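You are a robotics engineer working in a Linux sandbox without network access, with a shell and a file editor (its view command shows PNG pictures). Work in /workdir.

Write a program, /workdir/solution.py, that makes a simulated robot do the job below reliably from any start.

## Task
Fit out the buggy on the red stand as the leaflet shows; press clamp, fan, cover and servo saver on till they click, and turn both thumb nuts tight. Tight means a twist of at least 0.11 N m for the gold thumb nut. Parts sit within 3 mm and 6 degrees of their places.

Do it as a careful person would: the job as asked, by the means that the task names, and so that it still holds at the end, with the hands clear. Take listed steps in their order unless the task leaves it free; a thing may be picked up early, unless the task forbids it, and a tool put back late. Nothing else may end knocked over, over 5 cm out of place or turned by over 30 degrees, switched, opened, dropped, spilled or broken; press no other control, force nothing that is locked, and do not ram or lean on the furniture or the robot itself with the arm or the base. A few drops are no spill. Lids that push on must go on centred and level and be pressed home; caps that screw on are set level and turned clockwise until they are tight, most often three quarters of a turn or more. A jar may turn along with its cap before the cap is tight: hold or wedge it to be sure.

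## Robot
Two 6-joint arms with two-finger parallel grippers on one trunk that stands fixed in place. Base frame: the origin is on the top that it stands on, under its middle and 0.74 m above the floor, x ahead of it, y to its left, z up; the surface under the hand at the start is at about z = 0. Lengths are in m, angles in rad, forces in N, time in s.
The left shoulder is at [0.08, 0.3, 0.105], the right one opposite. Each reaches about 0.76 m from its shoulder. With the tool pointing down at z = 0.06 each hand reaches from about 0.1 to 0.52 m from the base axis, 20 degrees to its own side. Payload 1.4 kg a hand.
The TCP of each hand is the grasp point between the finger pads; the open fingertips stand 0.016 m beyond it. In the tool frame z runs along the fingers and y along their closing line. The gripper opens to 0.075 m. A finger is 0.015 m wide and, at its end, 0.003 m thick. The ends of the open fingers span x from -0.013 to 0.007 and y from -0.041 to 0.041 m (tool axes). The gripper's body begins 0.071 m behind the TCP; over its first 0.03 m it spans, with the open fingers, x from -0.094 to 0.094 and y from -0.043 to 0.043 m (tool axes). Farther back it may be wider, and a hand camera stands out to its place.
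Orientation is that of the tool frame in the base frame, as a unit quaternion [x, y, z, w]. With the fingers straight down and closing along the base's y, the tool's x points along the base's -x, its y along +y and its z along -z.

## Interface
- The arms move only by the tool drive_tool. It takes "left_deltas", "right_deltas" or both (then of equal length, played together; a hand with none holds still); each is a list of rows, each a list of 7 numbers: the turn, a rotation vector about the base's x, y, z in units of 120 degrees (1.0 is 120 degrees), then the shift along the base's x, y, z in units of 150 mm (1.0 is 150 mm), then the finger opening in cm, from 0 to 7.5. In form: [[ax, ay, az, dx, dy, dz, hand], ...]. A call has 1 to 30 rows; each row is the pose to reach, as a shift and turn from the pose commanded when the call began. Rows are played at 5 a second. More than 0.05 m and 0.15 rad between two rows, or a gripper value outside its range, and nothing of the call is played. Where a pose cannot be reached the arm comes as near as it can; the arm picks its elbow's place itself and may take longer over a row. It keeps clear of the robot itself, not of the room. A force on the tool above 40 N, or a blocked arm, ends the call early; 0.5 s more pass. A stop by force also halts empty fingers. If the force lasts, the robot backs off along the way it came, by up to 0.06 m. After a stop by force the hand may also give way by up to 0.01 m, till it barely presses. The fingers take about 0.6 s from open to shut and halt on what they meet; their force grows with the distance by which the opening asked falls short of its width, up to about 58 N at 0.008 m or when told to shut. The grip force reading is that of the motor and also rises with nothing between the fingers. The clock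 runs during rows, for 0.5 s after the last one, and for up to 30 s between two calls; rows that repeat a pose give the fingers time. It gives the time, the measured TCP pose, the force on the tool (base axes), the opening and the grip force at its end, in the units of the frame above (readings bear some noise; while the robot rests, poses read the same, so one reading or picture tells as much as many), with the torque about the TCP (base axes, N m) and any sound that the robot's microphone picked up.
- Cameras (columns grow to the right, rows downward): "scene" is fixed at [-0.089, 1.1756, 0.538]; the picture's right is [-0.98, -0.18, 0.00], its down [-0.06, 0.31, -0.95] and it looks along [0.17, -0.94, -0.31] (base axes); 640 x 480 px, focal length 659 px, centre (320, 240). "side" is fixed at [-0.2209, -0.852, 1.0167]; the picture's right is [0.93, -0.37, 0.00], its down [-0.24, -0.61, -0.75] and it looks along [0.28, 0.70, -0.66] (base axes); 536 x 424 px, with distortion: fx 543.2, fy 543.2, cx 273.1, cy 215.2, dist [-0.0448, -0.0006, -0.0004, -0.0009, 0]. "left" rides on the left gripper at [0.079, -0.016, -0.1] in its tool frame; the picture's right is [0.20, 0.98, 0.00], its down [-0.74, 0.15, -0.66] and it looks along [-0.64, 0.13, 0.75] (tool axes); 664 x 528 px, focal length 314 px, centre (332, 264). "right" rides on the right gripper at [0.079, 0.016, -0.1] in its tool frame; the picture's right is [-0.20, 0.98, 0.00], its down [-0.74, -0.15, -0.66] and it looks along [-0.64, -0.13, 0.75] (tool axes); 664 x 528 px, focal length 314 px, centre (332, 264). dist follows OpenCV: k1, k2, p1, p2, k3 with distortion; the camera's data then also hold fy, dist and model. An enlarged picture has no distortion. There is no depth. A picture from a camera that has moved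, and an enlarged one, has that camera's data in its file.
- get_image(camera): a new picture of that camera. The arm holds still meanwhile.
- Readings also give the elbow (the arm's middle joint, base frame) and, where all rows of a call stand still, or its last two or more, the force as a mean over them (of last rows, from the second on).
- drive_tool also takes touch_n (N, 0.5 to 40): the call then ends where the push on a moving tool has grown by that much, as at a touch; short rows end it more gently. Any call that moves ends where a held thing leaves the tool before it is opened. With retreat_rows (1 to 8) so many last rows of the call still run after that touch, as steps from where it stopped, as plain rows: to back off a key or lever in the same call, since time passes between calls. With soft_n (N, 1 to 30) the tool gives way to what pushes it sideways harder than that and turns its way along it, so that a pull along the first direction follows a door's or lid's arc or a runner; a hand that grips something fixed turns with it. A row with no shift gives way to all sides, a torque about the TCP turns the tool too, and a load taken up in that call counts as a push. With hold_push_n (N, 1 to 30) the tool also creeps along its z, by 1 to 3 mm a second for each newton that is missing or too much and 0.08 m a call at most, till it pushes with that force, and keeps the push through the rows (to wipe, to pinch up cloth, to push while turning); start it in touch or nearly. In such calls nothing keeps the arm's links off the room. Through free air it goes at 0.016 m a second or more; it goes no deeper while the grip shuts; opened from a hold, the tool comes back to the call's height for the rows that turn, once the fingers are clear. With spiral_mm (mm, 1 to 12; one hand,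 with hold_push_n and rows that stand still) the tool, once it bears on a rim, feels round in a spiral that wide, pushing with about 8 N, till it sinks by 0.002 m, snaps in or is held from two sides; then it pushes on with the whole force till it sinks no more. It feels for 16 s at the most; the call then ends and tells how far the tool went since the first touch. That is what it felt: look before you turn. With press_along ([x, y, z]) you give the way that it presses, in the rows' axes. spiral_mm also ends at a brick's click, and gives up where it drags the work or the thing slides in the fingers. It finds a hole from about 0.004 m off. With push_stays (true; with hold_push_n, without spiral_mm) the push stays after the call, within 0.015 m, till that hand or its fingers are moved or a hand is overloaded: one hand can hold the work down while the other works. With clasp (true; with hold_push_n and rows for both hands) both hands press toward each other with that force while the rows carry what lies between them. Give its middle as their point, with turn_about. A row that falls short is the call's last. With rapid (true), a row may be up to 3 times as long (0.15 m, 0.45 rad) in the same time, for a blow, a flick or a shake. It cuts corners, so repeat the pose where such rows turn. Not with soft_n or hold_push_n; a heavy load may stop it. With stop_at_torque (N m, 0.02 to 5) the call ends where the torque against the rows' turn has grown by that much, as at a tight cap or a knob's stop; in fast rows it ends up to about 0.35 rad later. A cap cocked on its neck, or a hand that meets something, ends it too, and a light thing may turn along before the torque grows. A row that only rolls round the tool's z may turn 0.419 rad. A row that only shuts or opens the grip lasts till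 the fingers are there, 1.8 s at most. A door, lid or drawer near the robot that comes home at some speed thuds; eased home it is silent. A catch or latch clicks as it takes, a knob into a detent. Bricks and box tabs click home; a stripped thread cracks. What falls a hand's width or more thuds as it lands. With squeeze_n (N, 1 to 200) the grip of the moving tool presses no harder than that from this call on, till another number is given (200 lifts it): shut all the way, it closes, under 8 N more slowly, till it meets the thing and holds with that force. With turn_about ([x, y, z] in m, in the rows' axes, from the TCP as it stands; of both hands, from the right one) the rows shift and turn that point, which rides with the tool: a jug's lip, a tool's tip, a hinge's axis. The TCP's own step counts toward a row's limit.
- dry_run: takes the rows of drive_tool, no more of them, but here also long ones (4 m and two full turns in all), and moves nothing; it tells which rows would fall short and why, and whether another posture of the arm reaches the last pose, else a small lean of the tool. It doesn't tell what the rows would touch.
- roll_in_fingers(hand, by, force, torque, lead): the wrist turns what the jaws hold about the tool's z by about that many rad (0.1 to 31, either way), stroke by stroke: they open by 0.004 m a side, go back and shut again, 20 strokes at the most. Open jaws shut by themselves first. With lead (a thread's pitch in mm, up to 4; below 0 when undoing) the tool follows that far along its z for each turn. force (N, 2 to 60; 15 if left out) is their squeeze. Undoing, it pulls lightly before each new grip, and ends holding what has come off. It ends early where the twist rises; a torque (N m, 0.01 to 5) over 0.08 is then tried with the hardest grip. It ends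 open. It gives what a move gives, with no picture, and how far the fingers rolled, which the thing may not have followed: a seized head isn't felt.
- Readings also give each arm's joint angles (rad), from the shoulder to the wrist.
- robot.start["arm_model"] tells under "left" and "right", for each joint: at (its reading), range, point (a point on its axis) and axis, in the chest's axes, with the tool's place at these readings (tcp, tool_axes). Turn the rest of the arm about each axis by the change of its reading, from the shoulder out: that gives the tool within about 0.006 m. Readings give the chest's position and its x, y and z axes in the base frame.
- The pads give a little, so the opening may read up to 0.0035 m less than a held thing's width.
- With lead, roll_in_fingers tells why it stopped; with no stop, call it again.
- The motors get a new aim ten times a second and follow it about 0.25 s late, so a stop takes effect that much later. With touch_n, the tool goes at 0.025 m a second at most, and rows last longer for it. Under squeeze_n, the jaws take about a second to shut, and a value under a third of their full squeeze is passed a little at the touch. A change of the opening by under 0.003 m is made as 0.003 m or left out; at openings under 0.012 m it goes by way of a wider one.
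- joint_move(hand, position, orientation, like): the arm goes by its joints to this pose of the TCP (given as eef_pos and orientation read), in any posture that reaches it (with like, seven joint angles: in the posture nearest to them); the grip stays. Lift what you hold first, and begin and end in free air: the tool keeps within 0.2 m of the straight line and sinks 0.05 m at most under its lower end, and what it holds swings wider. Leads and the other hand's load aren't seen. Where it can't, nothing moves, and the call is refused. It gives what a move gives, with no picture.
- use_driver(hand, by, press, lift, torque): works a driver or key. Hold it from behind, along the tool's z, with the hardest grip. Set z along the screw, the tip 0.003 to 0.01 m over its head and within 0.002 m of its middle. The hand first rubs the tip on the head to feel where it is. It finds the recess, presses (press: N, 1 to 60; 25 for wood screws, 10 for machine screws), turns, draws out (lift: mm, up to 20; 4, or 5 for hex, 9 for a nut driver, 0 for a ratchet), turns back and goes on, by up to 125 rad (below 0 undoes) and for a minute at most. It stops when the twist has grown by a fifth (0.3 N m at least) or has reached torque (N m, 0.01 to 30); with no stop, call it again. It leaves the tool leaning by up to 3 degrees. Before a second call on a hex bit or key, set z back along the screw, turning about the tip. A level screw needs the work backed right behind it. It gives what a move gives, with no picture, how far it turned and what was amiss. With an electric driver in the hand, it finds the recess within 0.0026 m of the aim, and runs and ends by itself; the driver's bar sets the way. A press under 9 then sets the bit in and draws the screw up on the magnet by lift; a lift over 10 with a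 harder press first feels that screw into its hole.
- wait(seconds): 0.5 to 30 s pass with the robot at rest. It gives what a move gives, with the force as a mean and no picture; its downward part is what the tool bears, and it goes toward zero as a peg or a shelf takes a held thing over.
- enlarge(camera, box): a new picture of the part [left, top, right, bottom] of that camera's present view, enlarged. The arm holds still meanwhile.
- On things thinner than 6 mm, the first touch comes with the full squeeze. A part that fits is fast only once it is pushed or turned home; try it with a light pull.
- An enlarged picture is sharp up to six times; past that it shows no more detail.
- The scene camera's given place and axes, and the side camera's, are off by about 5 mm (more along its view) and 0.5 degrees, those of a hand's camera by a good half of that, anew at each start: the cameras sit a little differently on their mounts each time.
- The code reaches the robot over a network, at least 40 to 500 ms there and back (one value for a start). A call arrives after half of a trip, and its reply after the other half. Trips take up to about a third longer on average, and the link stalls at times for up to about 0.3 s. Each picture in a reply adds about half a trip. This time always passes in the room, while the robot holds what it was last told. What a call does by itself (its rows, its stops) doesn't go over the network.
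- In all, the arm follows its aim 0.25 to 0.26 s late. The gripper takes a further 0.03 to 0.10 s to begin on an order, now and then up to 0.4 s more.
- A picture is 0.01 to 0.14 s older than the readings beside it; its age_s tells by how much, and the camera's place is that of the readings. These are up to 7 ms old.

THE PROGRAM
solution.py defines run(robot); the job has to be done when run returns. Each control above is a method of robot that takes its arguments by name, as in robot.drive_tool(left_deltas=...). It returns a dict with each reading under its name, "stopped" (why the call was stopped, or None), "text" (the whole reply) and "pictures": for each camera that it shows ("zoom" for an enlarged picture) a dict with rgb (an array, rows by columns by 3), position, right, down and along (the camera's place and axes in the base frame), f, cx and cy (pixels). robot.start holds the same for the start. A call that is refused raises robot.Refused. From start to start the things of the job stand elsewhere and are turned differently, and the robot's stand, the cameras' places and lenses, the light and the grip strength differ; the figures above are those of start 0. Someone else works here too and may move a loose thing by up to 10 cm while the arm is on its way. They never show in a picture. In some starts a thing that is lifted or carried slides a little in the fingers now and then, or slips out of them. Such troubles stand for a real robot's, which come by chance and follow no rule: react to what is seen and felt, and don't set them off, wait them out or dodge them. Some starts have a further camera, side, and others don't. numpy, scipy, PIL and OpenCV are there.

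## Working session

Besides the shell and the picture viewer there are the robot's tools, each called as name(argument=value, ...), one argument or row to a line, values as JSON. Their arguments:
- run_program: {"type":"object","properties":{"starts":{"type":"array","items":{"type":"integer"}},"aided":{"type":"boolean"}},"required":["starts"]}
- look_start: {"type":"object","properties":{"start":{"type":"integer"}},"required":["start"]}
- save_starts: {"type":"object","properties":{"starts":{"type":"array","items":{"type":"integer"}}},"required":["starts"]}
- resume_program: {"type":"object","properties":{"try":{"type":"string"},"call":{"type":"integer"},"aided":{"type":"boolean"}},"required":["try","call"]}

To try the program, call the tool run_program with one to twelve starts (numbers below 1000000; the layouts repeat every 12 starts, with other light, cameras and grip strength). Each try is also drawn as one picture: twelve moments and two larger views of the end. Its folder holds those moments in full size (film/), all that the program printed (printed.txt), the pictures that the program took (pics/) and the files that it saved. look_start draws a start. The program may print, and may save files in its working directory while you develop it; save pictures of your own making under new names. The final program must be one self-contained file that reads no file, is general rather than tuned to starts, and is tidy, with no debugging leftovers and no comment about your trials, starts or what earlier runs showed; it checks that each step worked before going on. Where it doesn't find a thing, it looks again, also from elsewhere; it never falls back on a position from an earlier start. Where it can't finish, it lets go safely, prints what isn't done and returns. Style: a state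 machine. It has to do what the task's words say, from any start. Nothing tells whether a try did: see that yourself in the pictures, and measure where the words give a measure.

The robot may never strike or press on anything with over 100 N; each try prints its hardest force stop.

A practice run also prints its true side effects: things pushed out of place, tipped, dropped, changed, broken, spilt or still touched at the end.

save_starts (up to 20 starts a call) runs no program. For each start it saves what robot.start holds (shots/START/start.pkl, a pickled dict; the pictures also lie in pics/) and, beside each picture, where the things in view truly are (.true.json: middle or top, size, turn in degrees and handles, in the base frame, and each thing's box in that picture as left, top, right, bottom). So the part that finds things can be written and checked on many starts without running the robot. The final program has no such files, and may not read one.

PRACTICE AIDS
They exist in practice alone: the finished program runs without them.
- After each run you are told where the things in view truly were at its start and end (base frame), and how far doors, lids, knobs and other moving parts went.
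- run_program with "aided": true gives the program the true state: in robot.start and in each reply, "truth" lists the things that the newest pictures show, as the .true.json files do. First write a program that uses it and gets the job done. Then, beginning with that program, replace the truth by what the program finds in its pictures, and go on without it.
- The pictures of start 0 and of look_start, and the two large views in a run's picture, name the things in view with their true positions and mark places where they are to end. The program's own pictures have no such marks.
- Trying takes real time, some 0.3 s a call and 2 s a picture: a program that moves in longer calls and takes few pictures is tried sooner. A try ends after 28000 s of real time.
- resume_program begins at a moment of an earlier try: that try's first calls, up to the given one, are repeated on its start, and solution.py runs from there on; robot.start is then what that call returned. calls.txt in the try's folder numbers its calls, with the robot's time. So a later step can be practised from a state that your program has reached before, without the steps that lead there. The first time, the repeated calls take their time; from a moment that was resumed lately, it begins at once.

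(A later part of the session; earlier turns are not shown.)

```bash
cd /workdir && cat src/s7_grasps.py
```

```text
from s6_arm import *  # DEV

# ----------------------------------------------------------------------------------------------------------------------
# What is known of the bench, and the choice of grasps
# ----------------------------------------------------------------------------------------------------------------------
TIP = np.array([0.0005, 0, FINGERTIP])
PARKED = {hand: np.array([0.9 * SIDE[hand], -0.3, 1.2, 1.3, 0, 0]) for hand in HANDS}


class Part:
    def __init__(self, kind, where):
        self.kind, self.where, self.seat = kind, where, None

    @property
    def thing(self):
        return self.kind.shape, self.where

    @property
    def middle(self):
        return apply(self.where, self.kind.shape.middle)


class Bench:
    """The arms and all things round them, in the buggy's frame."""

    def __init__(self, arms):
        self.arms, self.parts, self.buggy, self.table = arms, [], [], None
        self.random = np.random.default_rng(0)

    def fixtures(self):
        feet = [(ARM_FOOT, arm.base @ pose(p=arm_base(hand) * (1, 1, 0))) for hand, arm in self.arms.items()]
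        return [*self.buggy, (MAST, self.arms['left'].base), *feet]

    def things(self, without=None):
        return self.fixtures() + [self.table.clutter] + [part.thing for part in self.parts if part is not without]

    def screens(self, camera, lens, arm=None, q=None):
        """The pixels of a picture that known things take up. A hand's camera is given with its arm and that arm's posture."""
        things = [(shape, inv(camera) @ where) for shape, where in self.fixtures() + [part.thing for part in self.parts]]
        spheres = [arm_spheres(other.hand, other.frames(other.q), OPEN) for other in self.arms.values() if other is not arm]
        if arm:
            spheres.append(arm_spheres(arm.hand, arm.frames(q), 0)[:2])
            things.append((hand_shape(round(arm.gap / MM)), inv(arm.mount)))
        return lens.cover(things, placed(inv(camera), np.vstack(sum(spheres, []))))

    def other(self, arm):
        return next(other for other in self.arms.values() if other is not arm)

    def space(self, arm, gap=0.0):
        other = self.other(arm)
        spheres = np.vstack(arm_spheres(other.hand, other.frames(other.q), OPEN))
        load = apply(arm.held, skin(arm.load.kind)) if arm.load else None
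        return Space(arm, self.things(arm.load), spheres, max(gap, arm.gap), load)

    def park(self, arm):
        if joint_span(arm.q - PARKED[arm.hand]) > 0.04:
            self.move(arm, PARKED[arm.hand])

    def travel(self, arm, q, gap=None):
        """Moves an arm to a posture, once the other one is out of the way."""
        self.park(self.other(arm))
        self.move(arm, q, gap)

    def move(self, arm, q, gap=None):
        way = self.space(arm, gap or 0.0).route(arm.q, q)
        if way is None:
            raise Trouble(f'the {arm.hand} arm has no free way')
        arm.sag = np.zeros(6)
        arm.follow([posture for corner in way[1:-1] for posture in (corner, corner)] + [q], gap)
        if joint_span(arm.q - q) > 0.012:
            note('off after travel', (arm.q - q) * 1000)  # DEV
            arm.relax()
            arm.follow([q])

    def planned_space(self, arm, without):
        """The room that an arm will have once the other one is parked."""
        other = self.other(arm)
        spheres = np.vstack(arm_spheres(other.hand, other.frames(PARKED[other.hand]), OPEN))
        return Space(arm, self.things(without), spheres, OPEN)


@functools.cache
def skin(kind):
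    """Points all over a part."""
    points = np.vstack([kind.shape.surface(6 * MM)[0], kind.shape.corners])
    return points[np.unique(np.rint(points / (4 * MM)), axis=0, return_index=True)[1]]


@functools.cache
def grasps(kind):
    """All ways to hold a kind of part, its symmetry aside: the tool's poses in its frame, the widths, the costs, and the
    further costs of seating it that way."""
    most = 138 if len(kind.rests) > 1 else 48
    tilts = np.arange(-most, most + 1, 6) * DEG
    found = []
    for number, (heading, width, places) in enumerate(kind.grips + kind.pinches):
        firm = number < len(kind.grips)
        for (rank, place), spin in itertools.product(enumerate(places), (0, np.pi) if kind.turns == 1 else (0,)):
            r = rot(2, np.pi / 2 - heading + spin) @ DOWN @ rot(1, tilts)
            cost = 0.25 * (rank > 0) + min((norm(place[:2]) / 0.02) ** 2, 1 + norm(place[:2]) / 0.03) + (not firm)
            found += [(tool, width, cost, 0 if firm else np.inf) for tool in pose(r, place - r @ TIP)]
    if kind is MOTOR:
        rolls = [pose(p=0.018 * Z) @ pose(rot(0, angle * DEG)) @ pose(p=-0.018 * Z) for angle in (-32, -16, 16, 32)]
        found += [(roll @ tool, width, cost + 0.5, 0) for roll in rolls for tool, width, cost, _ in found[::2]]
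    return tuple(map(np.array, zip(*found)))


def shortage(room, enough):
    """A cost that begins where the room is less than enough and grows as it runs out."""
    return np.where(room > 0, 6 * np.maximum(1 - room / enough, 0) ** 2, np.inf)


def lean_costs(tools):
    lean = np.arccos(np.clip(-tools[..., 2, 2], -1, 1))
    return np.where(lean < 75 * DEG, (lean / 0.5) ** 2, np.inf)


def table_costs(hand, tools):
    """The cost of the hand's lean and of its nearness to the table."""
    palm = palm_spheres(hand)
    heights = [tools[..., 2, :3] @ points.T + tools[..., 2, 3:] for points in (palm[:, :3], finger_cloud(0.03)[::2])]
    return (lean_costs(tools) + shortage((heights[0] - palm[:, 3]).min(-1) - 0.002, 0.012)
            + shortage(heights[1].min(-1) - 0.0003, 0.002))


def hold_costs(space, tools, widths, seated=False):
    """How hard it is to have the hand in these poses, and by how much each finger can then open."""
    shape = tools.shape[:-2]
    tools, widths = tools.reshape(-1, 4, 4), np.broadcast_to(widths, shape).ravel()
    q, margin = space.arm.solve(tools)
    costs = shortage(margin - 0.02, 0.12) + lean_costs(tools) * (3 if seated else 1)
    plays, enough = np.zeros(len(tools)), 0.002 if seated else 0.005
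    for width in np.unique(widths):
        use = np.nonzero(np.isfinite(costs) & (widths == width))[0]
        if len(use):
            space.gap = min(OPEN, width + 0.012)
            costs[use] += shortage(space.body(q[use]) - 0.002, 0.012)
            costs[use] += shortage(apply(tools[use], finger_cloud(width, FINGER_EDGES))[..., 2].min(-1) - 0.0003, 0.002)
            use = use[np.isfinite(costs[use])]
        if len(use):
            shut, narrow, wide = [space.fingers(tools[use], width + 2 * play) for play in (0, 0.003, 0.007)]
            options = [shortage(np.minimum(shut, narrow) - 0.0005, enough) + 0.7,
                       shortage(np.min([shut, narrow, wide], 0) - 0.0005, enough)]
            costs[use] += np.min(options, 0)
            plays[use] = np.where(options[0] < options[1], 0.003, 0.007)
    return costs.reshape(shape), plays.reshape(shape)


def along(offsets, spacing=0.004):
    """Points on the way from the origin through some others."""
    ends = [np.zeros(3), *offsets]
    return np.vstack([np.linspace(a, b, int(norm(b - a) / spacing) + 2)[1:] for a, b in zip(ends, ends[1:])])


def ways_out(tool, loaded):
    """Ways on which the hand may leave a pose, as offsets from it, the plainest first."""
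    back = -tool[:3, 2]
    level = unit(np.cross(tool[:3, 1], Z))
    level = level if level @ back >= 0 else -level
    for height in (0.045, 0.03, 0.07):
        yield [Z * height]
        if back[2] < 0.99:
            yield [back * height]
    for length in (0.02, 0.04, 0.06, 0.09, 0.13):
        for angle in (0, 25, -25, 50, -50, 75, -75, 110, -110, 180) if loaded else (0, 180):
            slide = rot(2, angle * DEG) @ level * length + Z * 0.003
            yield [Z * 0.003, slide, slide + Z * 0.035]


def way_out(space, tool, gap, load=None, part=None):
    """The best way between a pose and free air, and its cost. The open fingers have to pass the part."""
    space.gap, space.load = gap, None if load is None else np.c_[load, np.zeros(len(load))]
    best = np.inf, None
    for rank, offsets in enumerate(ways_out(tool, load is not None)):
        if 0.04 * rank >= best[0]:
            break
        tools = pose(tool[:3, :3], tool[:3, 3] + along(offsets))
        q, margin = space.arm.solve(tools)
        if margin.min() < 0.02:
            continue
        cost = 0.04 * rank + shortage(space.all(q[-1:])[0] - 0.006, 0.012)
        rooms = (lambda: space.fingers(tools[1:]).min(),
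                 lambda: space.body(q).min() / 2,
                 lambda: distance_to(space.things, apply(tools[1:], load), 0.02).min() + 0.001 if part is None
                 else space.fingers(tools, things=[part]).min() + 0.003)
        for room in rooms:
            if cost < best[0]:
                cost += shortage(room(), 0.005)
        if cost < best[0]:
            best = cost, offsets
    space.load = None
    return best


class Hold:
    """A grasp of a part at one place, with the opening of the fingers and the ways of the open and the loaded hand."""

    def __init__(self, space, kind, index, where, seated=False):
        self.arm, self.index, self.where = space.arm, index, where
        self.grasp, self.width, cost, _ = [values[index] for values in grasps(kind)]
        self.tool = shifted(where @ self.grasp, Z * (kind.drop + 0.0015) * seated)
        room_cost, play = hold_costs(space, self.tool, self.width, seated)
        self.gap, self.cost = min(OPEN, self.width + 2 * play), (cost + room_cost) * (1.5 if seated else 1)
        if np.isfinite(self.cost):
            cost, self.open_way = way_out(space, self.tool, self.gap, part=(kind.shape, where))
            self.cost += cost
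        if np.isfinite(self.cost):
            lift = Z * (kind.entry + 0.003) * seated
            cost, way = way_out(space, shifted(self.tool, lift), self.width, apply(inv(self.grasp), skin(kind)))
            self.cost, self.loaded_way = self.cost + cost, way and [lift + offset for offset in way]


def rough_costs(space, kind, places, seated=False):
    """The cost of each grasp (columns) at each place (rows), the ways in and out aside."""
    tools, widths, costs, seating_costs = grasps(kind)
    room_costs = hold_costs(space, shifted(places[:, None] @ tools, Z * (kind.drop + 0.0015) * seated), widths, seated)[0]
    return (room_costs + costs + seating_costs) * 1.5 if seated else room_costs + costs


def cheapest(rough, exact, tries=8):
    """Works out the choices with the least rough costs till none can be better; `exact` gives a cost and a result."""
    best = np.inf, None
    for count, index in enumerate(np.argsort(rough)[:4 * tries]):
        if rough[index] >= best[0] - 0.3 or count >= tries and best[1] is not None:
            break
        best = min(best, exact(index), key=lambda choice: choice[0])
    return best


class Options:
    """An arm's grasps of a part at one place, rated roughly; they are worked out in full on demand."""

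    def __init__(self, space, kind, where, seated=False):
        self.space, self.kind, self.seated, self.holds = space, kind, seated, {}
        self.places = where @ kind.alike
        self.table = rough_costs(space, kind, self.places, seated)
        self.costs = self.table.min(0)

    def work_out(self, index, row):
        return Hold(self.space, self.kind, index, self.places[row], self.seated)

    def hold(self, index):
        """The cost of a grasp, and the grasp."""
        def exact(row):
            hold = self.work_out(index, row)
            return hold.cost, hold

        if index not in self.holds:
            self.holds[index] = cheapest(self.table[:, index], exact, 1)
        return self.holds[index]


NUT_GAP = 0.03


def turning_arc(space, seat):
    """The longest free run of tool poses clockwise round a stud. The hand leans so that the wrist is over the stud."""
    r, space.gap = DOWN @ rot(1, -14 * DEG), NUT_GAP
    tools = seat @ flat(0, 0, 0.0055, -np.arange(96) * 7.5 * DEG) @ pose(r, -r @ TIP)
    q, margin = space.arm.solve(tools)
    free = (margin > 0.05) & (space.body(q) > 0.005) & (space.fingers(tools) > 0.002)
    runs = ndimage.label(free)[0]
    return tools[free & (runs == np.bincount(runs, free).argmax())]


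# ----------------------------------------------------------------------------------------------------------------------
# Moves: straight to the goal, or by way of a free place on the table for another grasp or the other arm
# ----------------------------------------------------------------------------------------------------------------------
STAGING_COST, WORST_HOLD = 2.0, 6.0


def openness_costs(bench, points, without):
    """How hard it is to get at things that lie at these points of the table."""
    room = distance_to(bench.things(without), points[:, None] * (1, 1, 0) + Z * [[0.012], [0.045], [0.09]]).min(1)
    room = np.minimum(room, bench.table.openness(points) + 0.02)
    reach = np.array([norm((points - apply(arm.base, arm_base(hand)))[:, :2]) for hand, arm in bench.arms.items()])
    far = (np.maximum(np.maximum(0.22 - reach, reach - 0.44), 0) / 0.05) ** 2
    return shortage(room - 0.012, 0.06) + far.min(0)


def table_grid(step):
    x, y = np.meshgrid(np.arange(-0.3, 0.3, step), np.arange(-0.36, 0.36, step))
    return np.c_[x.ravel(), y.ravel(), 0 * x.ravel()]


def free_places(bench, part):
    """Poses on the open table in which a part may be put down, and their costs."""
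    points = table_grid(0.025)
    costs = openness_costs(bench, points, part) + norm(points - part.middle)
    chosen = []
    for k in np.argsort(costs)[:np.count_nonzero(costs < 3)]:
        if all(norm(points[k] - points[j]) > 0.04 for j in chosen):
            chosen.append(k)
    yaws = np.arange(18) * 20 * DEG
    places = flat(points[chosen, :1], points[chosen, 1:2], 0, yaws)[:, :, None] @ part.kind.rests
    costs = np.broadcast_to(costs[chosen, None, None], places.shape[:3]).ravel()
    places = places.reshape(-1, 4, 4)
    room = distance_to(bench.things(part), apply(places, skin(part.kind)[::9])).min(-1)
    return places, costs + shortage(room - 0.01, 0.02)


def reach_costs(arm, tools):
    """A quick guess at how awkward tool poses are."""
    local = inv(arm.base) @ tools
    margin = inverse(arm.hand, local)[1]
    near = norm((local[..., :3, 3] - arm_base(arm.hand))[..., :2]) - 0.12
    return shortage(margin - 0.03, 0.15) + shortage(near, 0.1) + table_costs(arm.hand, tools)


def resting(kind, where):
    """The pose on the table that lies nearest to a given one."""
    rest = kind.rests[np.argmax(kind.rests[:, 2, :3] @ where[2, :3])]
    turned = flat(0, 0, 0, yaw_of(where @ inv(rest))) @ rest
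    return shifted(turned, (apply(where, kind.shape.middle) - apply(turned, kind.shape.middle)) * (1, 1, 0))


def release_poses(kind, places, grasp):
    """A part that is turned over is let go on an edge, where it rights itself, so that the hand need not lean so far."""
    if len(kind.rests) == 1:
        return places
    tools = places @ grasp
    lean = np.arctan2(-tools[..., 2, 0], -tools[..., 2, 2])
    tipped = tools @ pose(rot(1, np.sign(lean) * np.clip(np.abs(lean) - 25 * DEG, 0, 18 * DEG))) @ inv(grasp)
    return shifted(tipped, -Z * apply(tipped, kind.shape.corners)[..., 2].min(-1, keepdims=True))


def best_holds(options, count=4):
    """Some of the cheapest grasps that also serve on the open table, for each way that the part can lie there."""
    tools, found = grasps(options.kind)[0], {}
    for rest in options.kind.rests:
        costs = options.costs + table_costs(options.space.arm.hand, release_poses(options.kind, rest, tools) @ tools)
        usable = (index for index in np.argsort(costs)[:4 * count] if np.isfinite(costs[index]) and options.hold(index)[1])
        found.update({index: options.hold(index)[1] for index in itertools.islice(usable, count)})
    return list(found.values())


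def turnovers(kind):
    """The slanting grasps with which a part can be turned over, rated with the moves that are then still to come."""
    if len(kind.rests) == 1:
        return []
    return [types.SimpleNamespace(grasp=tool, width=width, cost=10) for tool, width, cost, _ in zip(*grasps(kind))
            if cost < 0.1 and abs(tool[1, 1]) > 0.9 and np.cos(52 * DEG) < -tool[2, 2] < np.cos(38 * DEG)]


def staged_move(bench, part, firsts, goals):
    """The best move to a free place with one of some (space, hold) pairs, rated with the move that can follow it."""
    kind = part.kind
    lasts = [(goal.space, hold) for goal in goals for hold in best_holds(goal) + turnovers(kind)]
    if not firsts or not lasts:
        return np.inf, None
    places, place_costs = free_places(bench, part)
    releases = [release_poses(kind, places, hold.grasp)[:, None] for _, hold in firsts]
    variants = [places[:, None] @ kind.alike[::max(1, kind.turns // 4)]] * len(lasts)
    visits = list(zip(firsts + lasts, releases + variants))

    def rated(costs, among):
        drops, lifts = costs[:len(firsts)], costs[len(firsts):]
        return drops, place_costs[among] + lifts.min(0) + STAGING_COST

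    drops, after = rated(np.array([hold.cost + reach_costs(space.arm, poses @ hold.grasp).min(1)
                                   for (space, hold), poses in visits]), slice(None))
    rough = drops.min(0) + after
    short = np.argsort(rough)[:min(150, np.isfinite(rough).sum())]
    drops, after = rated(np.array([hold.cost + hold_costs(space, poses[short] @ hold.grasp, hold.width)[0].min(1)
                                   for (space, hold), poses in visits]), short)

    def exact(k):
        row = drops[:, k].argmin()
        space, first = firsts[row]
        drop = Hold(space, kind, first.index, releases[row][short[k], 0])
        return first.cost + drop.cost + after[k], (first, drop)

    return cheapest(drops.min(0) + after, exact, 4)


def direct_move(pick, goal):
    def exact(index):
        (pick_cost, first), (goal_cost, last) = pick.hold(index), goal.hold(index)
        return pick_cost + goal_cost, (first, last)

    return cheapest(pick.costs + goal.costs, exact)


def next_move(bench, part, picks, goals):
    """The holds for taking a part up and for putting it down, and whether that is at a goal; None if there are none."""
    cost, move = min([direct_move(*pair) for pair in zip(picks, goals)], key=lambda choice: choice[0])
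    if cost > min(p.costs.min() for p in picks) + min(g.costs.min() for g in goals) + STAGING_COST:
        staged_cost, staged = staged_move(bench, part, [(pick.space, hold) for pick in picks for hold in best_holds(pick)], goals)
        if staged_cost < cost:
            return *staged, False
    return move and (*move, True)


# ----------------------------------------------------------------------------------------------------------------------
# Raking: a part that the fingers cannot get at is pushed into the open with the edge or the end of the strap
# ----------------------------------------------------------------------------------------------------------------------
RAKE_HEIGHT, RAKE_GAP = 0.003, 0.006
RAKE_EDGES = [(yaw, (0.01 * np.cos(yaw), 0.089 - overlap), 0.002 / (overlap - 0.008) * 2.5)
              for yaw in (0, np.pi) for overlap in (0.04, 0.025, 0.013)] + [(-np.pi / 2, (0, 0.089), 1.5)]


def plight(bench, part, points):
    """How bad it is for a part to lie at these points: how far they are from the open table, and how open that is."""
    grid = table_grid(0.015)
    return (openness_costs(bench, grid, part) + 60 * norm(points[:, None] - grid)).min(1)


def handiness(bench, part, places):
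    """A quick guess at the cost of the best grasp of a part at each of some places."""
    tools, widths, costs, _ = grasps(part.kind)
    some = np.nonzero(costs < 1.2)[0][::3] if len(costs) < 200 else np.nonzero(costs < 0.2)[0][::2]
    places, best = places[:, None] @ part.kind.alike[::max(1, part.kind.turns // 8)], np.inf
    for arm in bench.arms.values():
        space = bench.planned_space(arm, part)
        space.outline = FINGER_POINTS[::6]
        best = np.minimum(best, [(hold_costs(space, place[:, None] @ tools[some], widths[some])[0] + costs[some]).min()
                                 for place in places])
    return best


def strokes(bench, part):
    """Poses of the strap at the start of a push, its shifts, and the costs; the best first."""
    obstacles = [thing for thing in bench.things(part) if thing[0] is not STRAP.shape]
    points, middle, rake = apply(part.where, skin(part.kind)), part.middle * (1, 1, 0), skin(STRAP)[::3]
    low = points[points[:, 2] < points[:, 2].min() + 0.012] - middle
    headings, lengths = np.arange(24) * 15 * DEG, np.array([0.025, 0.045, 0.07, 0.1, 0.13])
    ends = middle + rot(2, headings)[:, None, :, 0] * lengths[:, None]
    plights = plight(bench, part, np.vstack([middle, *ends]))
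    squeeze, found = min(0.003, distance_to(obstacles, points, 0.02).min()) - 0.0012, []
    for heading, end_costs in zip(headings, plights[1:].reshape(24, -1)):
        way, local = rot(2, heading) @ X, low @ rot(2, heading)
        steps = np.arange(0.005, lengths[-1] + 0.011, 0.005)
        free = np.minimum.accumulate(distance_to(obstacles, points[::2] + steps[:, None, None] * way, 0.02).min(1))
        rolls = 4 * (way @ part.where[:3, 1]) ** 2 if part.kind is MOTOR else 0
        for yaw, at, way_cost in RAKE_EDGES:
            start = flat(0, 0, RAKE_HEIGHT, yaw) @ flat(-at[0], -at[1])
            span = apply(start, STRAP.shape.corners)[:, 1]
            faced = local[(local[:, 1] > span.min() - 0.002) & (local[:, 1] < span.max() + 0.002)]
            rear = faced[:, 0].min()
            touch = faced[faced[:, 0] < rear + 0.004, 1]
            askew = max(touch.min(), -touch.max(), 0) / 0.015
            start = flat(*middle[:2], 0, heading) @ shifted(start, X * (rear - RAKE_GAP))
            swept = apply(start, rake) + np.r_[0, steps][::2, None, None] * way
            room = np.minimum.accumulate(distance_to(obstacles, swept, 0.02).min(1))
            for length, end_cost in zip(lengths, end_costs):
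                k = int(length / 0.005)
                cost = (0.7 * end_cost + rolls + (way_cost + askew ** 2) * (0.5 + 10 * length) + 3 * length
                        + shortage(room[k // 2 + 1] - 0.002, 0.007) + 0.3 * shortage(free[k] + 0.002, 0.008))
                if end_cost < plights[0] + 1 and free[k] > squeeze and np.isfinite(cost):
                    found.append((start, way * length, cost, end_cost < plights[0] - 0.7))
    shifts = list({tuple(shift) for _, shift, *_ in found})
    after = dict(zip(shifts, handiness(bench, part, pose(p=shifts) @ part.where))) if found else {}
    found = [(start, shift + unit(shift) * RAKE_GAP, cost + min(after[tuple(shift)], 12))
             for start, shift, cost, gains in found if gains or after[tuple(shift)] < WORST_HOLD]
    return sorted(found, key=lambda stroke: stroke[2])


class Sweep:
    """A grasp of the strap for one stroke, with the loaded hand's ways to its start and from its end."""

    def __init__(self, space, index, where, shift, cost, pushed):
        self.arm, self.index, self.where, self.shift = space.arm, index, where, shift
        self.grasp, self.width = grasps(STRAP)[0][index], grasps(STRAP)[1][index]
        self.tool, load, things = where @ self.grasp, apply(inv(self.grasp), skin(STRAP)), space.things
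        self.end, self.back = shifted(pushed.where, shift - unit(shift) * RAKE_GAP), shift - unit(shift) * 0.01
        space.things = things + [pushed.thing]
        self.cost, self.loaded_way = way_out(space, self.tool, self.width, load)
        space.things = things + [(pushed.kind.shape, self.end)]
        if self.loaded_way:
            out_cost, self.way_back = way_out(space, shifted(self.tool, self.back), self.width, load)
            self.cost += cost + out_cost
        space.things = things


class Sweeps(Options):
    """An arm's grasps of the strap for pushing a part."""

    def __init__(self, space, pushed, choices):
        space.things, space.gap = [thing for thing in space.things if thing[1] is not pushed.where], 0.012
        self.space, self.kind, self.pushed, self.holds = space, STRAP, pushed, {}
        self.choices = [(start @ variant, shift, cost) for start, shift, cost in choices for variant in STRAP.alike]
        starts, shifts, costs = map(np.array, zip(*self.choices))
        tools, _, grasp_costs, _ = grasps(STRAP)
        usable = (apply(tools, TIP)[:, 2] < 0.006) & (np.rint(np.arccos(np.clip(-tools[:, 2, 2], -1, 1)) / (6 * DEG)) % 2 == 0)
        self.table = costs[:, None] + np.where(usable, 0.3 * (grasp_costs + lean_costs(tools)), np.inf)
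        worst = np.zeros_like(self.table)
        for share in (0, 1, 0.5, 0.25, 0.75):
            for cells in np.array_split(np.argwhere(np.isfinite(self.table + worst)), 10):
                row, column = cells.T
                poses = shifted(starts[row], share * shifts[row]) @ tools[column]
                worst[row, column] = np.maximum(worst[row, column], self.hardships(poses) if len(row) else 0)
        self.table += worst
        self.costs = self.table.min(0)

    def hardships(self, tools):
        q, margin = self.space.arm.solve(tools)
        costs, fingers = shortage(margin - 0.03, 0.12), finger_cloud(0.012, FINGER_POINTS[::6])
        for room in (lambda use: distance_to(self.space.things + [self.pushed.thing], apply(tools[use], fingers), 0.02).min(-1),
                     lambda use: self.space.body(q[use])):
            use = np.isfinite(costs)
            if use.any():
                costs[use] += shortage(room(use) - 0.003, 0.01)
        return costs

    def work_out(self, index, row):
        return Sweep(self.space, index, *self.choices[row][:2], self.table[row, index], self.pushed)


def rake_move(bench, part, strap, picks):
    """The next move with the strap on the way to pushing a part; None if there is none."""
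    choices = strokes(bench, part)
    for some in (choices[:60], choices[60:200], choices[200:]):
        sweeps = [Sweeps(bench.planned_space(pick.space.arm, strap), part, some) for pick in picks] if some else []
        move = sweeps and next_move(bench, strap, picks, sweeps)
        if move:
            return move
    return None
```

```bash
cd /workdir && cat src/s5_planning.py && cat src/s3_models.py
```

```text
from s3_models import *  # DEV
from s4_vision import *  # DEV

# ----------------------------------------------------------------------------------------------------------------------
# Room for the arms
# ----------------------------------------------------------------------------------------------------------------------
def distance_to(things, points, reach=FIELD_REACH):
    """Distance of points from the nearest of some (shape, pose) pairs, up to reach."""
    flat_points = points.reshape(-1, 3)
    distance = np.full(len(flat_points), reach)
    low, high = flat_points.min(0) - reach, flat_points.max(0) + reach
    for shape, where in things:
        middle, half = apply(where, shape.middle), np.abs(where[:3, :3]) @ (shape.high - shape.low) / 2
        if (middle + half < low).any() or (middle - half > high).any():
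            continue
        near = np.nonzero(np.abs(flat_points[:, 1] - middle[1]) < half[1] + reach)[0]
        near = near[(np.abs(flat_points[near] - middle) < half + reach).all(1)]
        if len(near):
            distance[near] = np.minimum(distance[near], shape.distance(apply(inv(where), flat_points[near])))
    return distance.reshape(points.shape[:-1])


def placed(frames, spheres):
    """Spheres given in a frame, for each of a stack of such frames."""
    centres = apply(frames, spheres[:, :3])
    return np.concatenate([centres, np.broadcast_to(spheres[:, 3:], centres.shape[:-1] + (1,))], -1)


def sphere_gap(a, b):
    """The least gap between two sets of spheres, for each of a stack."""
    squares = ((a[..., :3] ** 2).sum(-1)[..., :, None] + (b[..., :3] ** 2).sum(-1)[..., None, :]
               - 2 * a[..., :3] @ np.swapaxes(b[..., :3], -1, -2))
    return (np.sqrt(np.maximum(squares, 0)) - a[..., :, None, 3] - b[..., None, :, 3]).min((-1, -2))


def finger_cloud(gap, points=FINGER_POINTS):
    one = points + Y * gap / 2
    return np.vstack([one, one * (1, -1, 1)])


def finger_spheres(gap):
    rows = [((0, 2, 12), (0, 6, -14), 9), ((-14, 4, -2), (-24, 6, -14), 9), ((-4, 10, -28), (-34, 10, -28), 15),
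            ((-6, 14, -54), (-80, 14, -60), 20)]
    one = np.vstack([beads(*row) for row in rows]) + (0, gap / 2, 0, 0)
    return np.vstack([one, one * (1, -1, 1, 1)])


def arm_spheres(hand, frames, gap):
    """Spheres round the links, the palm and the fingers."""
    links = [placed(frames[k], spheres) for k, spheres in LINK_SPHERES]
    return links + [placed(frames[6], palm_spheres(hand)), placed(frames[6], finger_spheres(gap))]


def own_room(hand, q, gap):
    """How far a posture is from those that the robot refuses, as it keeps well off its own body."""
    frames = link_frames(hand, q)
    upper, _, wrist, _, palm, _ = arm_spheres(hand, frames, 0)
    fingers = placed(frames[6], np.pad(finger_cloud(gap, FINGER_EDGES), ((0, 0), (0, 1))))
    spheres = np.concatenate([wrist - (0, 0, 0, 0.012), palm - (0, 0, 0, 0.006), fingers], -2)
    return np.minimum((distance_to(KEEP_OUT, spheres[..., :3]) - spheres[..., 3]).min(-1),
                      sphere_gap(spheres[..., wrist.shape[-2]:, :], upper) - 0.005)


class Space:
    """Tells how much room an arm has in given postures, with its fingers and what they hold."""

    def __init__(self, arm, things, other, gap, load=None):
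        self.arm, self.things, self.other, self.gap, self.outline = arm, things, other, gap, FINGER_POINTS
        self.load = None if load is None else np.c_[load, np.zeros(len(load))]

    def room(self, spheres):
        distance = distance_to(self.things, spheres[..., :3])
        distance[distance > 0.99 * FIELD_REACH] = 1
        return (np.minimum(distance, spheres[..., 2]) - spheres[..., 3]).min(-1)

    def body(self, q):
        """Room round the arm up to the palm; the links are known less well and count as thicker."""
        frames = self.arm.frames(q)
        upper, fore, wrist, neck, palm, fingers = arm_spheres(self.arm.hand, frames, self.gap)
        ahead = ((frames[4] - frames[0])[..., :3, 3] * frames[0][..., :3, 0]).sum(-1)
        links, outer = np.concatenate([fore, wrist, neck], -2), np.concatenate([palm, fingers], -2)
        gaps = [self.room(palm), self.room(links) - 0.006, self.room(upper[..., 2:, :]) - 0.006,
                2 * own_room(self.arm.hand, q, self.gap), sphere_gap(outer, upper), sphere_gap(outer, fore) - 0.004,
                sphere_gap(np.concatenate([upper, links, outer], -2), self.other) - 0.02, ahead - 0.03]
        return np.min(gaps, 0)

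    def fingers(self, tools, gap=None, things=None):
        """Room round the fingers themselves, the table left aside."""
        cloud = finger_cloud(self.gap if gap is None else gap, self.outline)
        return distance_to(self.things if things is None else things, apply(tools, cloud), 0.02).min(-1)

    def all(self, q):
        """Room for travelling."""
        tools = self.arm.tool(q)
        room = np.minimum(self.body(q), self.room(placed(tools, finger_spheres(self.gap))) + 0.003)
        if self.load is not None:
            load = placed(tools, self.load)
            links = np.concatenate(arm_spheres(self.arm.hand, self.arm.frames(q), 0)[:2], -2)
            room = np.min([room, self.room(load), sphere_gap(load, self.other) - 0.01, sphere_gap(load, links)], 0)
        return room

    def clear_way(self, a, b, ends, margin):
        """Whether the straight way between two postures is free; near the ends of the trip less room will do."""
        q = np.linspace(a, b, int(joint_span(b - a) / 0.012) + 2)
        need = np.min([np.minimum(margin, room - 0.001 + 0.2 * joint_span(q - end)) for end, room in ends], 0)
        return all((self.all(q[k::4]) >= need[k::4]).all() for k in (2, 0, 1, 3) if len(q) > k)

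    def route(self, start, goal, margin=0.022):
        """Postures that lead from start to goal, found by growing a tree from each; None if there is no way."""
        ends = list(zip((start, goal), self.all(np.array([start, goal]))))
        if self.clear_way(start, goal, ends, margin):
            return [start, goal]
        random = np.random.default_rng(0)
        trees = [[[start]], [[goal]]]
        for count in range(900):
            grown, other = trees[count % 2], trees[1 - count % 2]
            centre = (start, goal)[count % 2] if count % 3 else start + random.random() * (goal - start)
            aim = centre + (0, -0.25, -0.1, 0, 0, 0) + random.normal(size=6) * random.uniform(0.05, 0.3 + count / 600)
            aim = np.clip(aim, LOWER + 0.02, UPPER - 0.02)
            branch = min(grown, key=lambda path: joint_span(path[-1] - aim))
            if self.all(aim[None])[0] < margin or not self.clear_way(branch[-1], aim, ends, margin):
                continue
            grown.append(branch + [aim])
            for path in sorted(other, key=lambda path: joint_span(path[-1] - aim))[:2]:
                if self.clear_way(aim, path[-1], ends, margin):
                    way = grown[-1] + path[::-1]
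                    return self.shortened(way[::-1] if count % 2 else way, ends, margin)
        return None

    def shortened(self, way, ends, margin):
        short = [way[0]]
        while len(way) > 1:
            k = next(k for k in range(len(way) - 1, 0, -1) if k == 1 or self.clear_way(way[0], way[k], ends, margin))
            way = way[k:]
            short.append(way[0])
        return short


def joint_span(change):
    """About how far the hand travels for a change of the joints."""
    return norm(change * (0.45, 0.45, 0.35, 0.27, 0.18, 0.12))
from s2_shapes import *  # DEV

# ----------------------------------------------------------------------------------------------------------------------
# The buggy on its stand, in the buggy's frame: the origin lies on the table midway between the axles, y points to the
# nose and z up
# ----------------------------------------------------------------------------------------------------------------------
DECK = 43.0


def buggy_shape():
    deck = [
        *tray('black', -36, 0, 48.2, 136.2, (DECK, 50), 2), *tray('black', 32, -17, 35.2, 35.2, (DECK, 47.5), 2),
        *tray('black', 32, 31, 37.2, 25.2, (DECK, 47.5), 2), *tray('black', 32, 76, 41.2, 21.2, (DECK, 51.6), 2),
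        block('blue', (6.2, 53.6), (-85.8, -50.2), (DECK, 44.5)), block('blue', (-0.9, 0.7), (-79.7, -56.3), (DECK, 53.5)),
        block('black', (63.5, 65.8), (-43.5, 87.6), (DECK, 48)), block('black', (-65.9, -63.5), 175.2, (DECK, 48)),
    ]
    for s in (-1, 1):
        deck += [
            disc('blue', 2, 8.2, DECK, 66.5, (-36, 80 * s), 16), disc('white', 2, 5, 66.5, 78, (-36, 80 * s), 16),
            block('blue', (16.3, 43.8), (-68 + 18.6 * s, -68 + 21.8 * s), (DECK, 59.4)),
            block('blue', (55.6, 58.2), (-68 + 8.4 * s, -68 + 20.6 * s), (DECK, 69.4)),
            block('blue', (32 + 22.8 * s, 32 + 27.7 * s), (70.3, 81.7), (DECK, 67.6)),
        ]
    body = [
        prism('plate', [(a * x, b * y) for x, y in ((65.8, 89.7), (40, 98)) for a in (-1, 1) for b in (-1, 1)], 2, 40, DECK),
        *mirrored([prism('plate', [(a * x, y) for x, y in ((40, 98), (32.2, 118), (20, 149.6)) for a in (-1, 1)], 2, 40, DECK)], 1),
        block('stand', 139.6, 175, (32, 40)), *mirrored([block('stand', (66, 71), 90, (40, 48.1))]),
        block('black', 41, (113.8, 149), (DECK, 70.2)), block('black', 43.4, (-113.4, -147), (DECK, 76)),
        block('black', 24.8, (-113.4, -95), (DECK, 78.7)), block('black', 71, (147, 167.4), (40.5, 50.5)),
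        disc('white', 0, 55.3, 66, 70.3, (-101, 62.5)),
    ]
    side = [disc('black', 0, 70.4, 74.4, 99, (y, 62)) for y in (-130, 130)] + [disc('black', 2, 6, DECK, 61.6, (22, 104), 12)]
    side += [prism('blue', [(0, z), (16.7, z), (37.9, 106.2), (35.3, 111.6), (0, 101.1)], 1, y, y + 3)
             for y, z in ((131.7, 70.2), (-125.4, 76))]
    side += mirrored([prism('black', [(20, 113.2), (20, 146.8), (64.5, 140), (64.5, 120)], 2, DECK, 47.5),
                      block('black', (64.5, 74), (123.8, 136.2), (DECK, 72.5))], 1)
    rods = [rod('any', (36, y, 106), (55, y, 50), 17) for y in (141, -134)] + [rod('any', (22, 104, 55), (72, 118, 55), 3)]
    rods += [rod('any', (20, y, z), (72, y, z), 4) for y in (130, -130) for z in (58, 70)]
    rods = mirrored(rods) + [rod('any', (13, -101, 63), (66, -101, 63), 4), rod('any', (-22, 104, 55), (22, 104, 55), 4)]
    foot = [block('any', 112, 140, (0, 6)), disc('any', 2, 54, 6, 32, sides=16)]
    return Shape(deck + body + mirrored(side), rods + foot)


BUGGY = buggy_shape()


# ----------------------------------------------------------------------------------------------------------------------
# The kit. A part's frame has the buggy's axes once the part is seated, and its origin in the underside.
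# ----------------------------------------------------------------------------------------------------------------------
class Kind:
    """A sort of part.

    seats: where its origin belongs. base: the kind that it sits on. turns: how often it looks the same in a full turn.
    grips: for each way to pinch it, the heading of the closing line, the width and the spots where the fingertips may end.
    pinches: more such ways, which serve only to move it about on the table.
    entry: how far above its seat it comes level with anything that may stop it.
    rim: how far above its seat it rests where it has missed its tray, stud or cradle.
    corner: the corner of its underside, where it goes into a tray; negative where it goes over one.
    button: where it is pressed till it clicks. rests: how it may lie on the table. weight: in N.
    drop: how far above its seat it is let go, where the fingers have no room further down.
    """

    def __init__(self, name, shape, seats, grips, rim, entry=None, turns=1, corner=None, button=None, base=None,
                 rests=(np.eye(4),), weight=0.2, drop=0, pinches=()):
        self.name, self.shape, self.turns, self.base, self.weight = name, shape, turns, base, weight
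        self.seats, self.rests = [pose(p=np.array(seat) * MM) for seat in seats], np.array(rests)
        self.grips, self.pinches = [[(heading * DEG, width * MM, np.array(places) * MM) for heading, width, places in ways]
                                    for ways in (grips, pinches)]
        self.rim, self.entry, self.drop = rim * MM, (entry or rim) * MM, drop * MM
        self.button, self.corner = [None if v is None else np.array(v) * MM for v in (button, corner)]
        self.alike = flat(0, 0, 0, np.arange(turns) * 2 * np.pi / turns)


def spots(xs, ys, zs):
    return list(itertools.product(xs, ys, zs))


def motor_kind():
    axis = (0, 18)
    solids = [disc('silver', 0, 36, -23.4, 25, axis), disc('black', 0, 33.7, -26.4, -23.4, axis),
              disc('silver', 0, 11.5, 25, 28.5, axis, 16), disc('gold', 0, 12, 31.2, 36.8, axis, 16)]
    shape = Shape(solids, [disc('any', 0, 3, 28.5, 31.2, axis, 8)])
    return Kind('motor', shape, [(29, -68, 44.5)], [(90, 36, spots((0, -10, 10, -19, 20), [0], [13]))], 9, 23,
                weight=1.6, drop=2.5)


def clamp_kind():
    angles = np.linspace(0, np.pi / 2, 6)
    half = [prism('red', [(r * np.cos(a), 3 + r * np.sin(a)) for r in (18.4, 21.9) for a in pair], 0, -12.9, 12.9)
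            for pair in zip(angles, angles[1:])] + [block('red', 25.8, (18.4, 21.9), (0, 3))]
    fins = [block('red', 25.8, (y - 0.8, y + 0.8), (4 + np.sqrt(18.4 ** 2 - y ** 2), 33.7)) for y in range(-15, 16, 5)]
    grips = [(0, 25.8, spots([0], [0], [25])), (90, 43.8, spots((0, -5, 5), [0], (3.5, 6.5)))]
    rests = [np.eye(4)] + [pose(rot(1, -s * np.pi / 2), (0.017 * s, 0, 0.0129)) for s in (1, -1)]
    return Kind('clamp', Shape(mirrored(half, 1) + fins), [(30, -68, 59.5)], grips, 3, 21, 2, button=(0, 0, 33.7),
                rests=rests)


def controller_kind():
    grooves = [block('groove', 29, (k * 3.66 - 1.21, k * 3.66 + 1.21), (19, 19.7)) for k in range(-3, 4)]
    solids = [rounded('black', 34, 34, (0, 11.8), 0.6), block('orange', 34, 34, (11.8, 19.65)), *grooves,
              *tray('orange', 0, 0, 29, 29, (19.65, 22.85), 1.8)]
    grips = [(0, 34, spots([0], (0, -11, 11), (9, 5))), (90, 34, spots((0, -11, 11), [0], (9, 5)))]
    return Kind('speed controller', Shape(solids), [(32, -17, DECK)], grips, 4, turns=2, corner=(17, 17), weight=0.5)


def fan_kind():
    shape = Shape([rounded('black', 28, 28, (0, 11.1), 1), disc('white', 2, 9.2, 10.8, 11.15, sides=20)])
    grips = [(0, 28, spots([0], (0, -9, 9), [5]))]
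    return Kind('fan', shape, [(32, -17, DECK + 19.7)], grips, 3.2, turns=4, corner=(14, 14), button=(0, 0, 11),
                base='speed controller')


def receiver_kind():
    shape = Shape([rounded('purple', 36, 24, (0, 16), 0.9), block('white', (-16.1, 5), 20.2, (15.5, 16.1)),
                   block('black', (7.5, 15.5), 19, (15.5, 16.1))])
    grips = [(0, 36, spots([0], (0, -7, 7), (7, 5))), (90, 24, spots((0, -12, 12), [0], (7, 5)))]
    return Kind('receiver', shape, [(32, 31, DECK)], grips, 4, corner=(18, 12))


def cover_kind():
    grips = [(0, 45.6, spots([0], (0, -11, 11), [7])), (90, 33.6, spots((0, -16, 16), [0], [7]))]
    shape = Shape([rounded('clear', 45.4, 33.4, (0, 19), 1.2)])
    return Kind('cover', shape, [(32, 31, DECK)], grips, 7.5, 16, 2, (-21, -15), (0, 0, 19))


def servo_kind():
    solids = [rounded('black', 39.9, 19.8, (0, 34.1), 1.1), block('band', 40, 19.9, (9.5, 21.2)),
              block('black', 54, 17.8, (26.5, 28.1)), block('white', (0, 18.2), 16.3, (34, 34.2)),
              disc('black', 2, 13.2, 34.1, 37.8, (-10.1, 0), 20), disc('gold', 2, 5.7, 37.8, 41, (-10.1, 0), 16)]
    grips = [(90, 20, spots((0, -11, 11), [0], (18, 12)))]
    return Kind('servo', Shape(solids), [(32, 76, DECK)], grips, 8.6, 25, corner=(20, 10), weight=0.5,
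                pinches=[(90, 20, spots((-18, 18), [0], (18, 27))), (0, 54, spots([0], (0, -6, 6), [23]))])


def saver_kind():
    arm = prism('white', [(-5.2, 0), (5.2, 0), (3.1, 23.9), (-3.1, 23.9)], 2, 7.9, 11)
    shape = Shape([disc('white', 2, 15, 0, 11, sides=24), arm], [disc('any', 2, 5, 11, 17, (0, 20.5), 10)])
    grips = [(heading, 15, spots([0], [0], (3, 5))) for heading in (0, -20, 20)]
    pinches = [(heading, 15, spots([0], [0], [4])) for heading in (-38, 38)] + [(0, 7.5, spots([0], [17], [5]))]
    pinches += [(90, 31.4, spots([0], [8.2], [4]))]
    return Kind('servo saver', shape, [(22, 76, DECK + 38)], grips, 3.5, button=(0, 0, 11), base='servo', pinches=pinches)


def pack_kind():
    section = [(s * (11.7 + 12 * np.cos(a)), 12 + 12 * np.sin(a)) for a in np.linspace(-1, 1, 9) * np.pi / 2 for s in (1, -1)]
    shape = Shape([prism('black', section, 1, -66.3, 66.3), block('label', 31, (-47.3, 36.3), (23.5, 24.1)),
                   block('white', 24.9, (-1.5, 33.8), (23.5, 24.15))])
    grips = [(0, 47, spots([0], (0, -12, 12, -24, 24), [9]))]
    return Kind('pack', shape, [(-36, 0, DECK)], grips, 7, corner=(23.5, 67.5), weight=3,
                pinches=[(0, 47, spots([0], (-36, 36, -47, 47, -58, 58), [9]))])


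def strap_kind():
    shape = Shape([block('blue', 20, 178, (0, 2.4)), block('blue', 11.4, 43.3, (2.4, 13.1))],
                  [block('blue', 2.5, 126, (2.4, 4))] + [disc('any', 2, 8, 0, 2.45, (0, y), 12) for y in (-80, 80)])
    return Kind('strap', shape, [(-36, 0, 67)], [(0, 11.5, spots([0], (0, -13, 13), (5, 7.5)))], 11, turns=2)


def nut_kind():
    rough = [disc('any', 2, 6, 11.6, 12.05, sides=12), disc('any', 2, 12, 0, 1.8, sides=12)]
    shape = Shape([disc('gold', 2, 20, 1.8, 12, sides=24)], rough)
    return Kind('thumb nut', shape, [(-36, -80, 70), (-36, 80, 70)], [(0, 20, spots([0], [0], (4, 6)))], 8, turns=24, drop=4.5)


MOTOR, CLAMP, CONTROLLER, FAN, RECEIVER, COVER, SERVO, SAVER, PACK, STRAP, NUT = KIT = (
    motor_kind(), clamp_kind(), controller_kind(), fan_kind(), receiver_kind(), cover_kind(), servo_kind(), saver_kind(),
    pack_kind(), strap_kind(), nut_kind())

# ----------------------------------------------------------------------------------------------------------------------
# The robot's own shape
# ----------------------------------------------------------------------------------------------------------------------
MAST = Shape([], [disc('any', 2, 104, 0, 40), disc('any', 2, 76, 40, 75), rod('any', (0, 0, 50), (-172, 0, 555), 44)])
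ARM_FOOT = Shape([], [block('any', 74, 202, (0, 4)), disc('any', 2, 76, 0, 130)])
KEEP_OUT = [(Shape([], [block('any', 96, 222, (0, 59)), ball('any', 136, (0, 0, 98))]), flat(*arm_base(hand)[:2]))
            for hand in HANDS]
KEEP_OUT.append((Shape([], [disc('any', 2, 120, 0, 48), disc('any', 2, 92, 48, 83), rod('any', (0, 0, 50), (-172, 0, 555), 60)]),
                 np.eye(4)))
FINGERTIP = 0.016
FINGER_SECTIONS = ((16, -5, 6, 0, 3.1), (-10.6, -29.9, 6.3, 1.3, 7.7), (-53.4, -64.8, 6.8, 3.3, 25.2), (-60, -90, 6.9, 3.6, 25.2))


def finger_solids(gap):
    """One finger in the tool's frame; each section gives z, the span in x and the span outward from the closing plane."""
    rings = [[(x, gap / 2 + y, z) for x in (back, front) for y in (inner, outer)]
             for z, back, front, inner, outer in FINGER_SECTIONS]
    return [('hand', np.array(a + b)) for a, b in zip(rings, rings[1:])]


@functools.lru_cache(maxsize=40)
def hand_shape(gap):
    """The gripper as its camera sees it, with the fingers `gap` mm apart."""
    body = [block('any', (-94, 9), gap + 50, (-71, -60.1)), block('any', (-94, 9), 90, (-95, -71))]
    return Shape(mirrored(finger_solids(gap), 1), body)


def beads(start, end, radius):
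    """Spheres (x, y, z, radius) along a line, from mm to m."""
    count = int(norm(np.subtract(end, start)) / radius) + 2
    return np.c_[np.linspace(start, end, count), np.full(count, radius)] * MM


def finger_points():
    finger = Shape(finger_solids(0) + [block('hand', (-94, 9), (0, 25), (-71, -60))])
    fine, coarse = finger.surface(3 * MM)[0], finger.surface(9 * MM)[0]
    points = np.vstack([fine[fine[:, 2] > -0.004], coarse[coarse[:, 2] <= -0.004], finger.corners])
    return points[np.unique(np.rint(points / (2 * MM)), axis=0, return_index=True)[1]]


FINGER_POINTS = finger_points()
FINGER_EDGES = np.vstack([np.linspace(*np.split(corners, 2), 3).reshape(-1, 3) for _, corners in finger_solids(0)]) * MM
LINK_SPHERES = (
    (1, beads((0, 0, 40), (0, 0, 264), 38)),
    (2, np.vstack([beads((0, 0, 0), (-55, 0, 30), 46), beads((-60, 0, 60), (-60, 0, 245), 37)])),
    (3, np.vstack([beads((0, 0, 0), (0, 0, 74), 42), beads((-40, 0, 74), (-62, 0, 74), 42)])),
    (5, beads((0, 0, 20), (0, 0, 62), 32)),
)


@functools.cache
def palm_spheres(hand):
    rows = [beads((-82, y, -84), (-3, y, -84), 15) for y in (-32, -11, 11, 32)]
    y = -16 * SIDE[hand]
    return np.vstack(rows + [beads((-15, y, -124), (66, y, -116), 11), beads((82, y, -106), (86, y, -108), 19)])
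```

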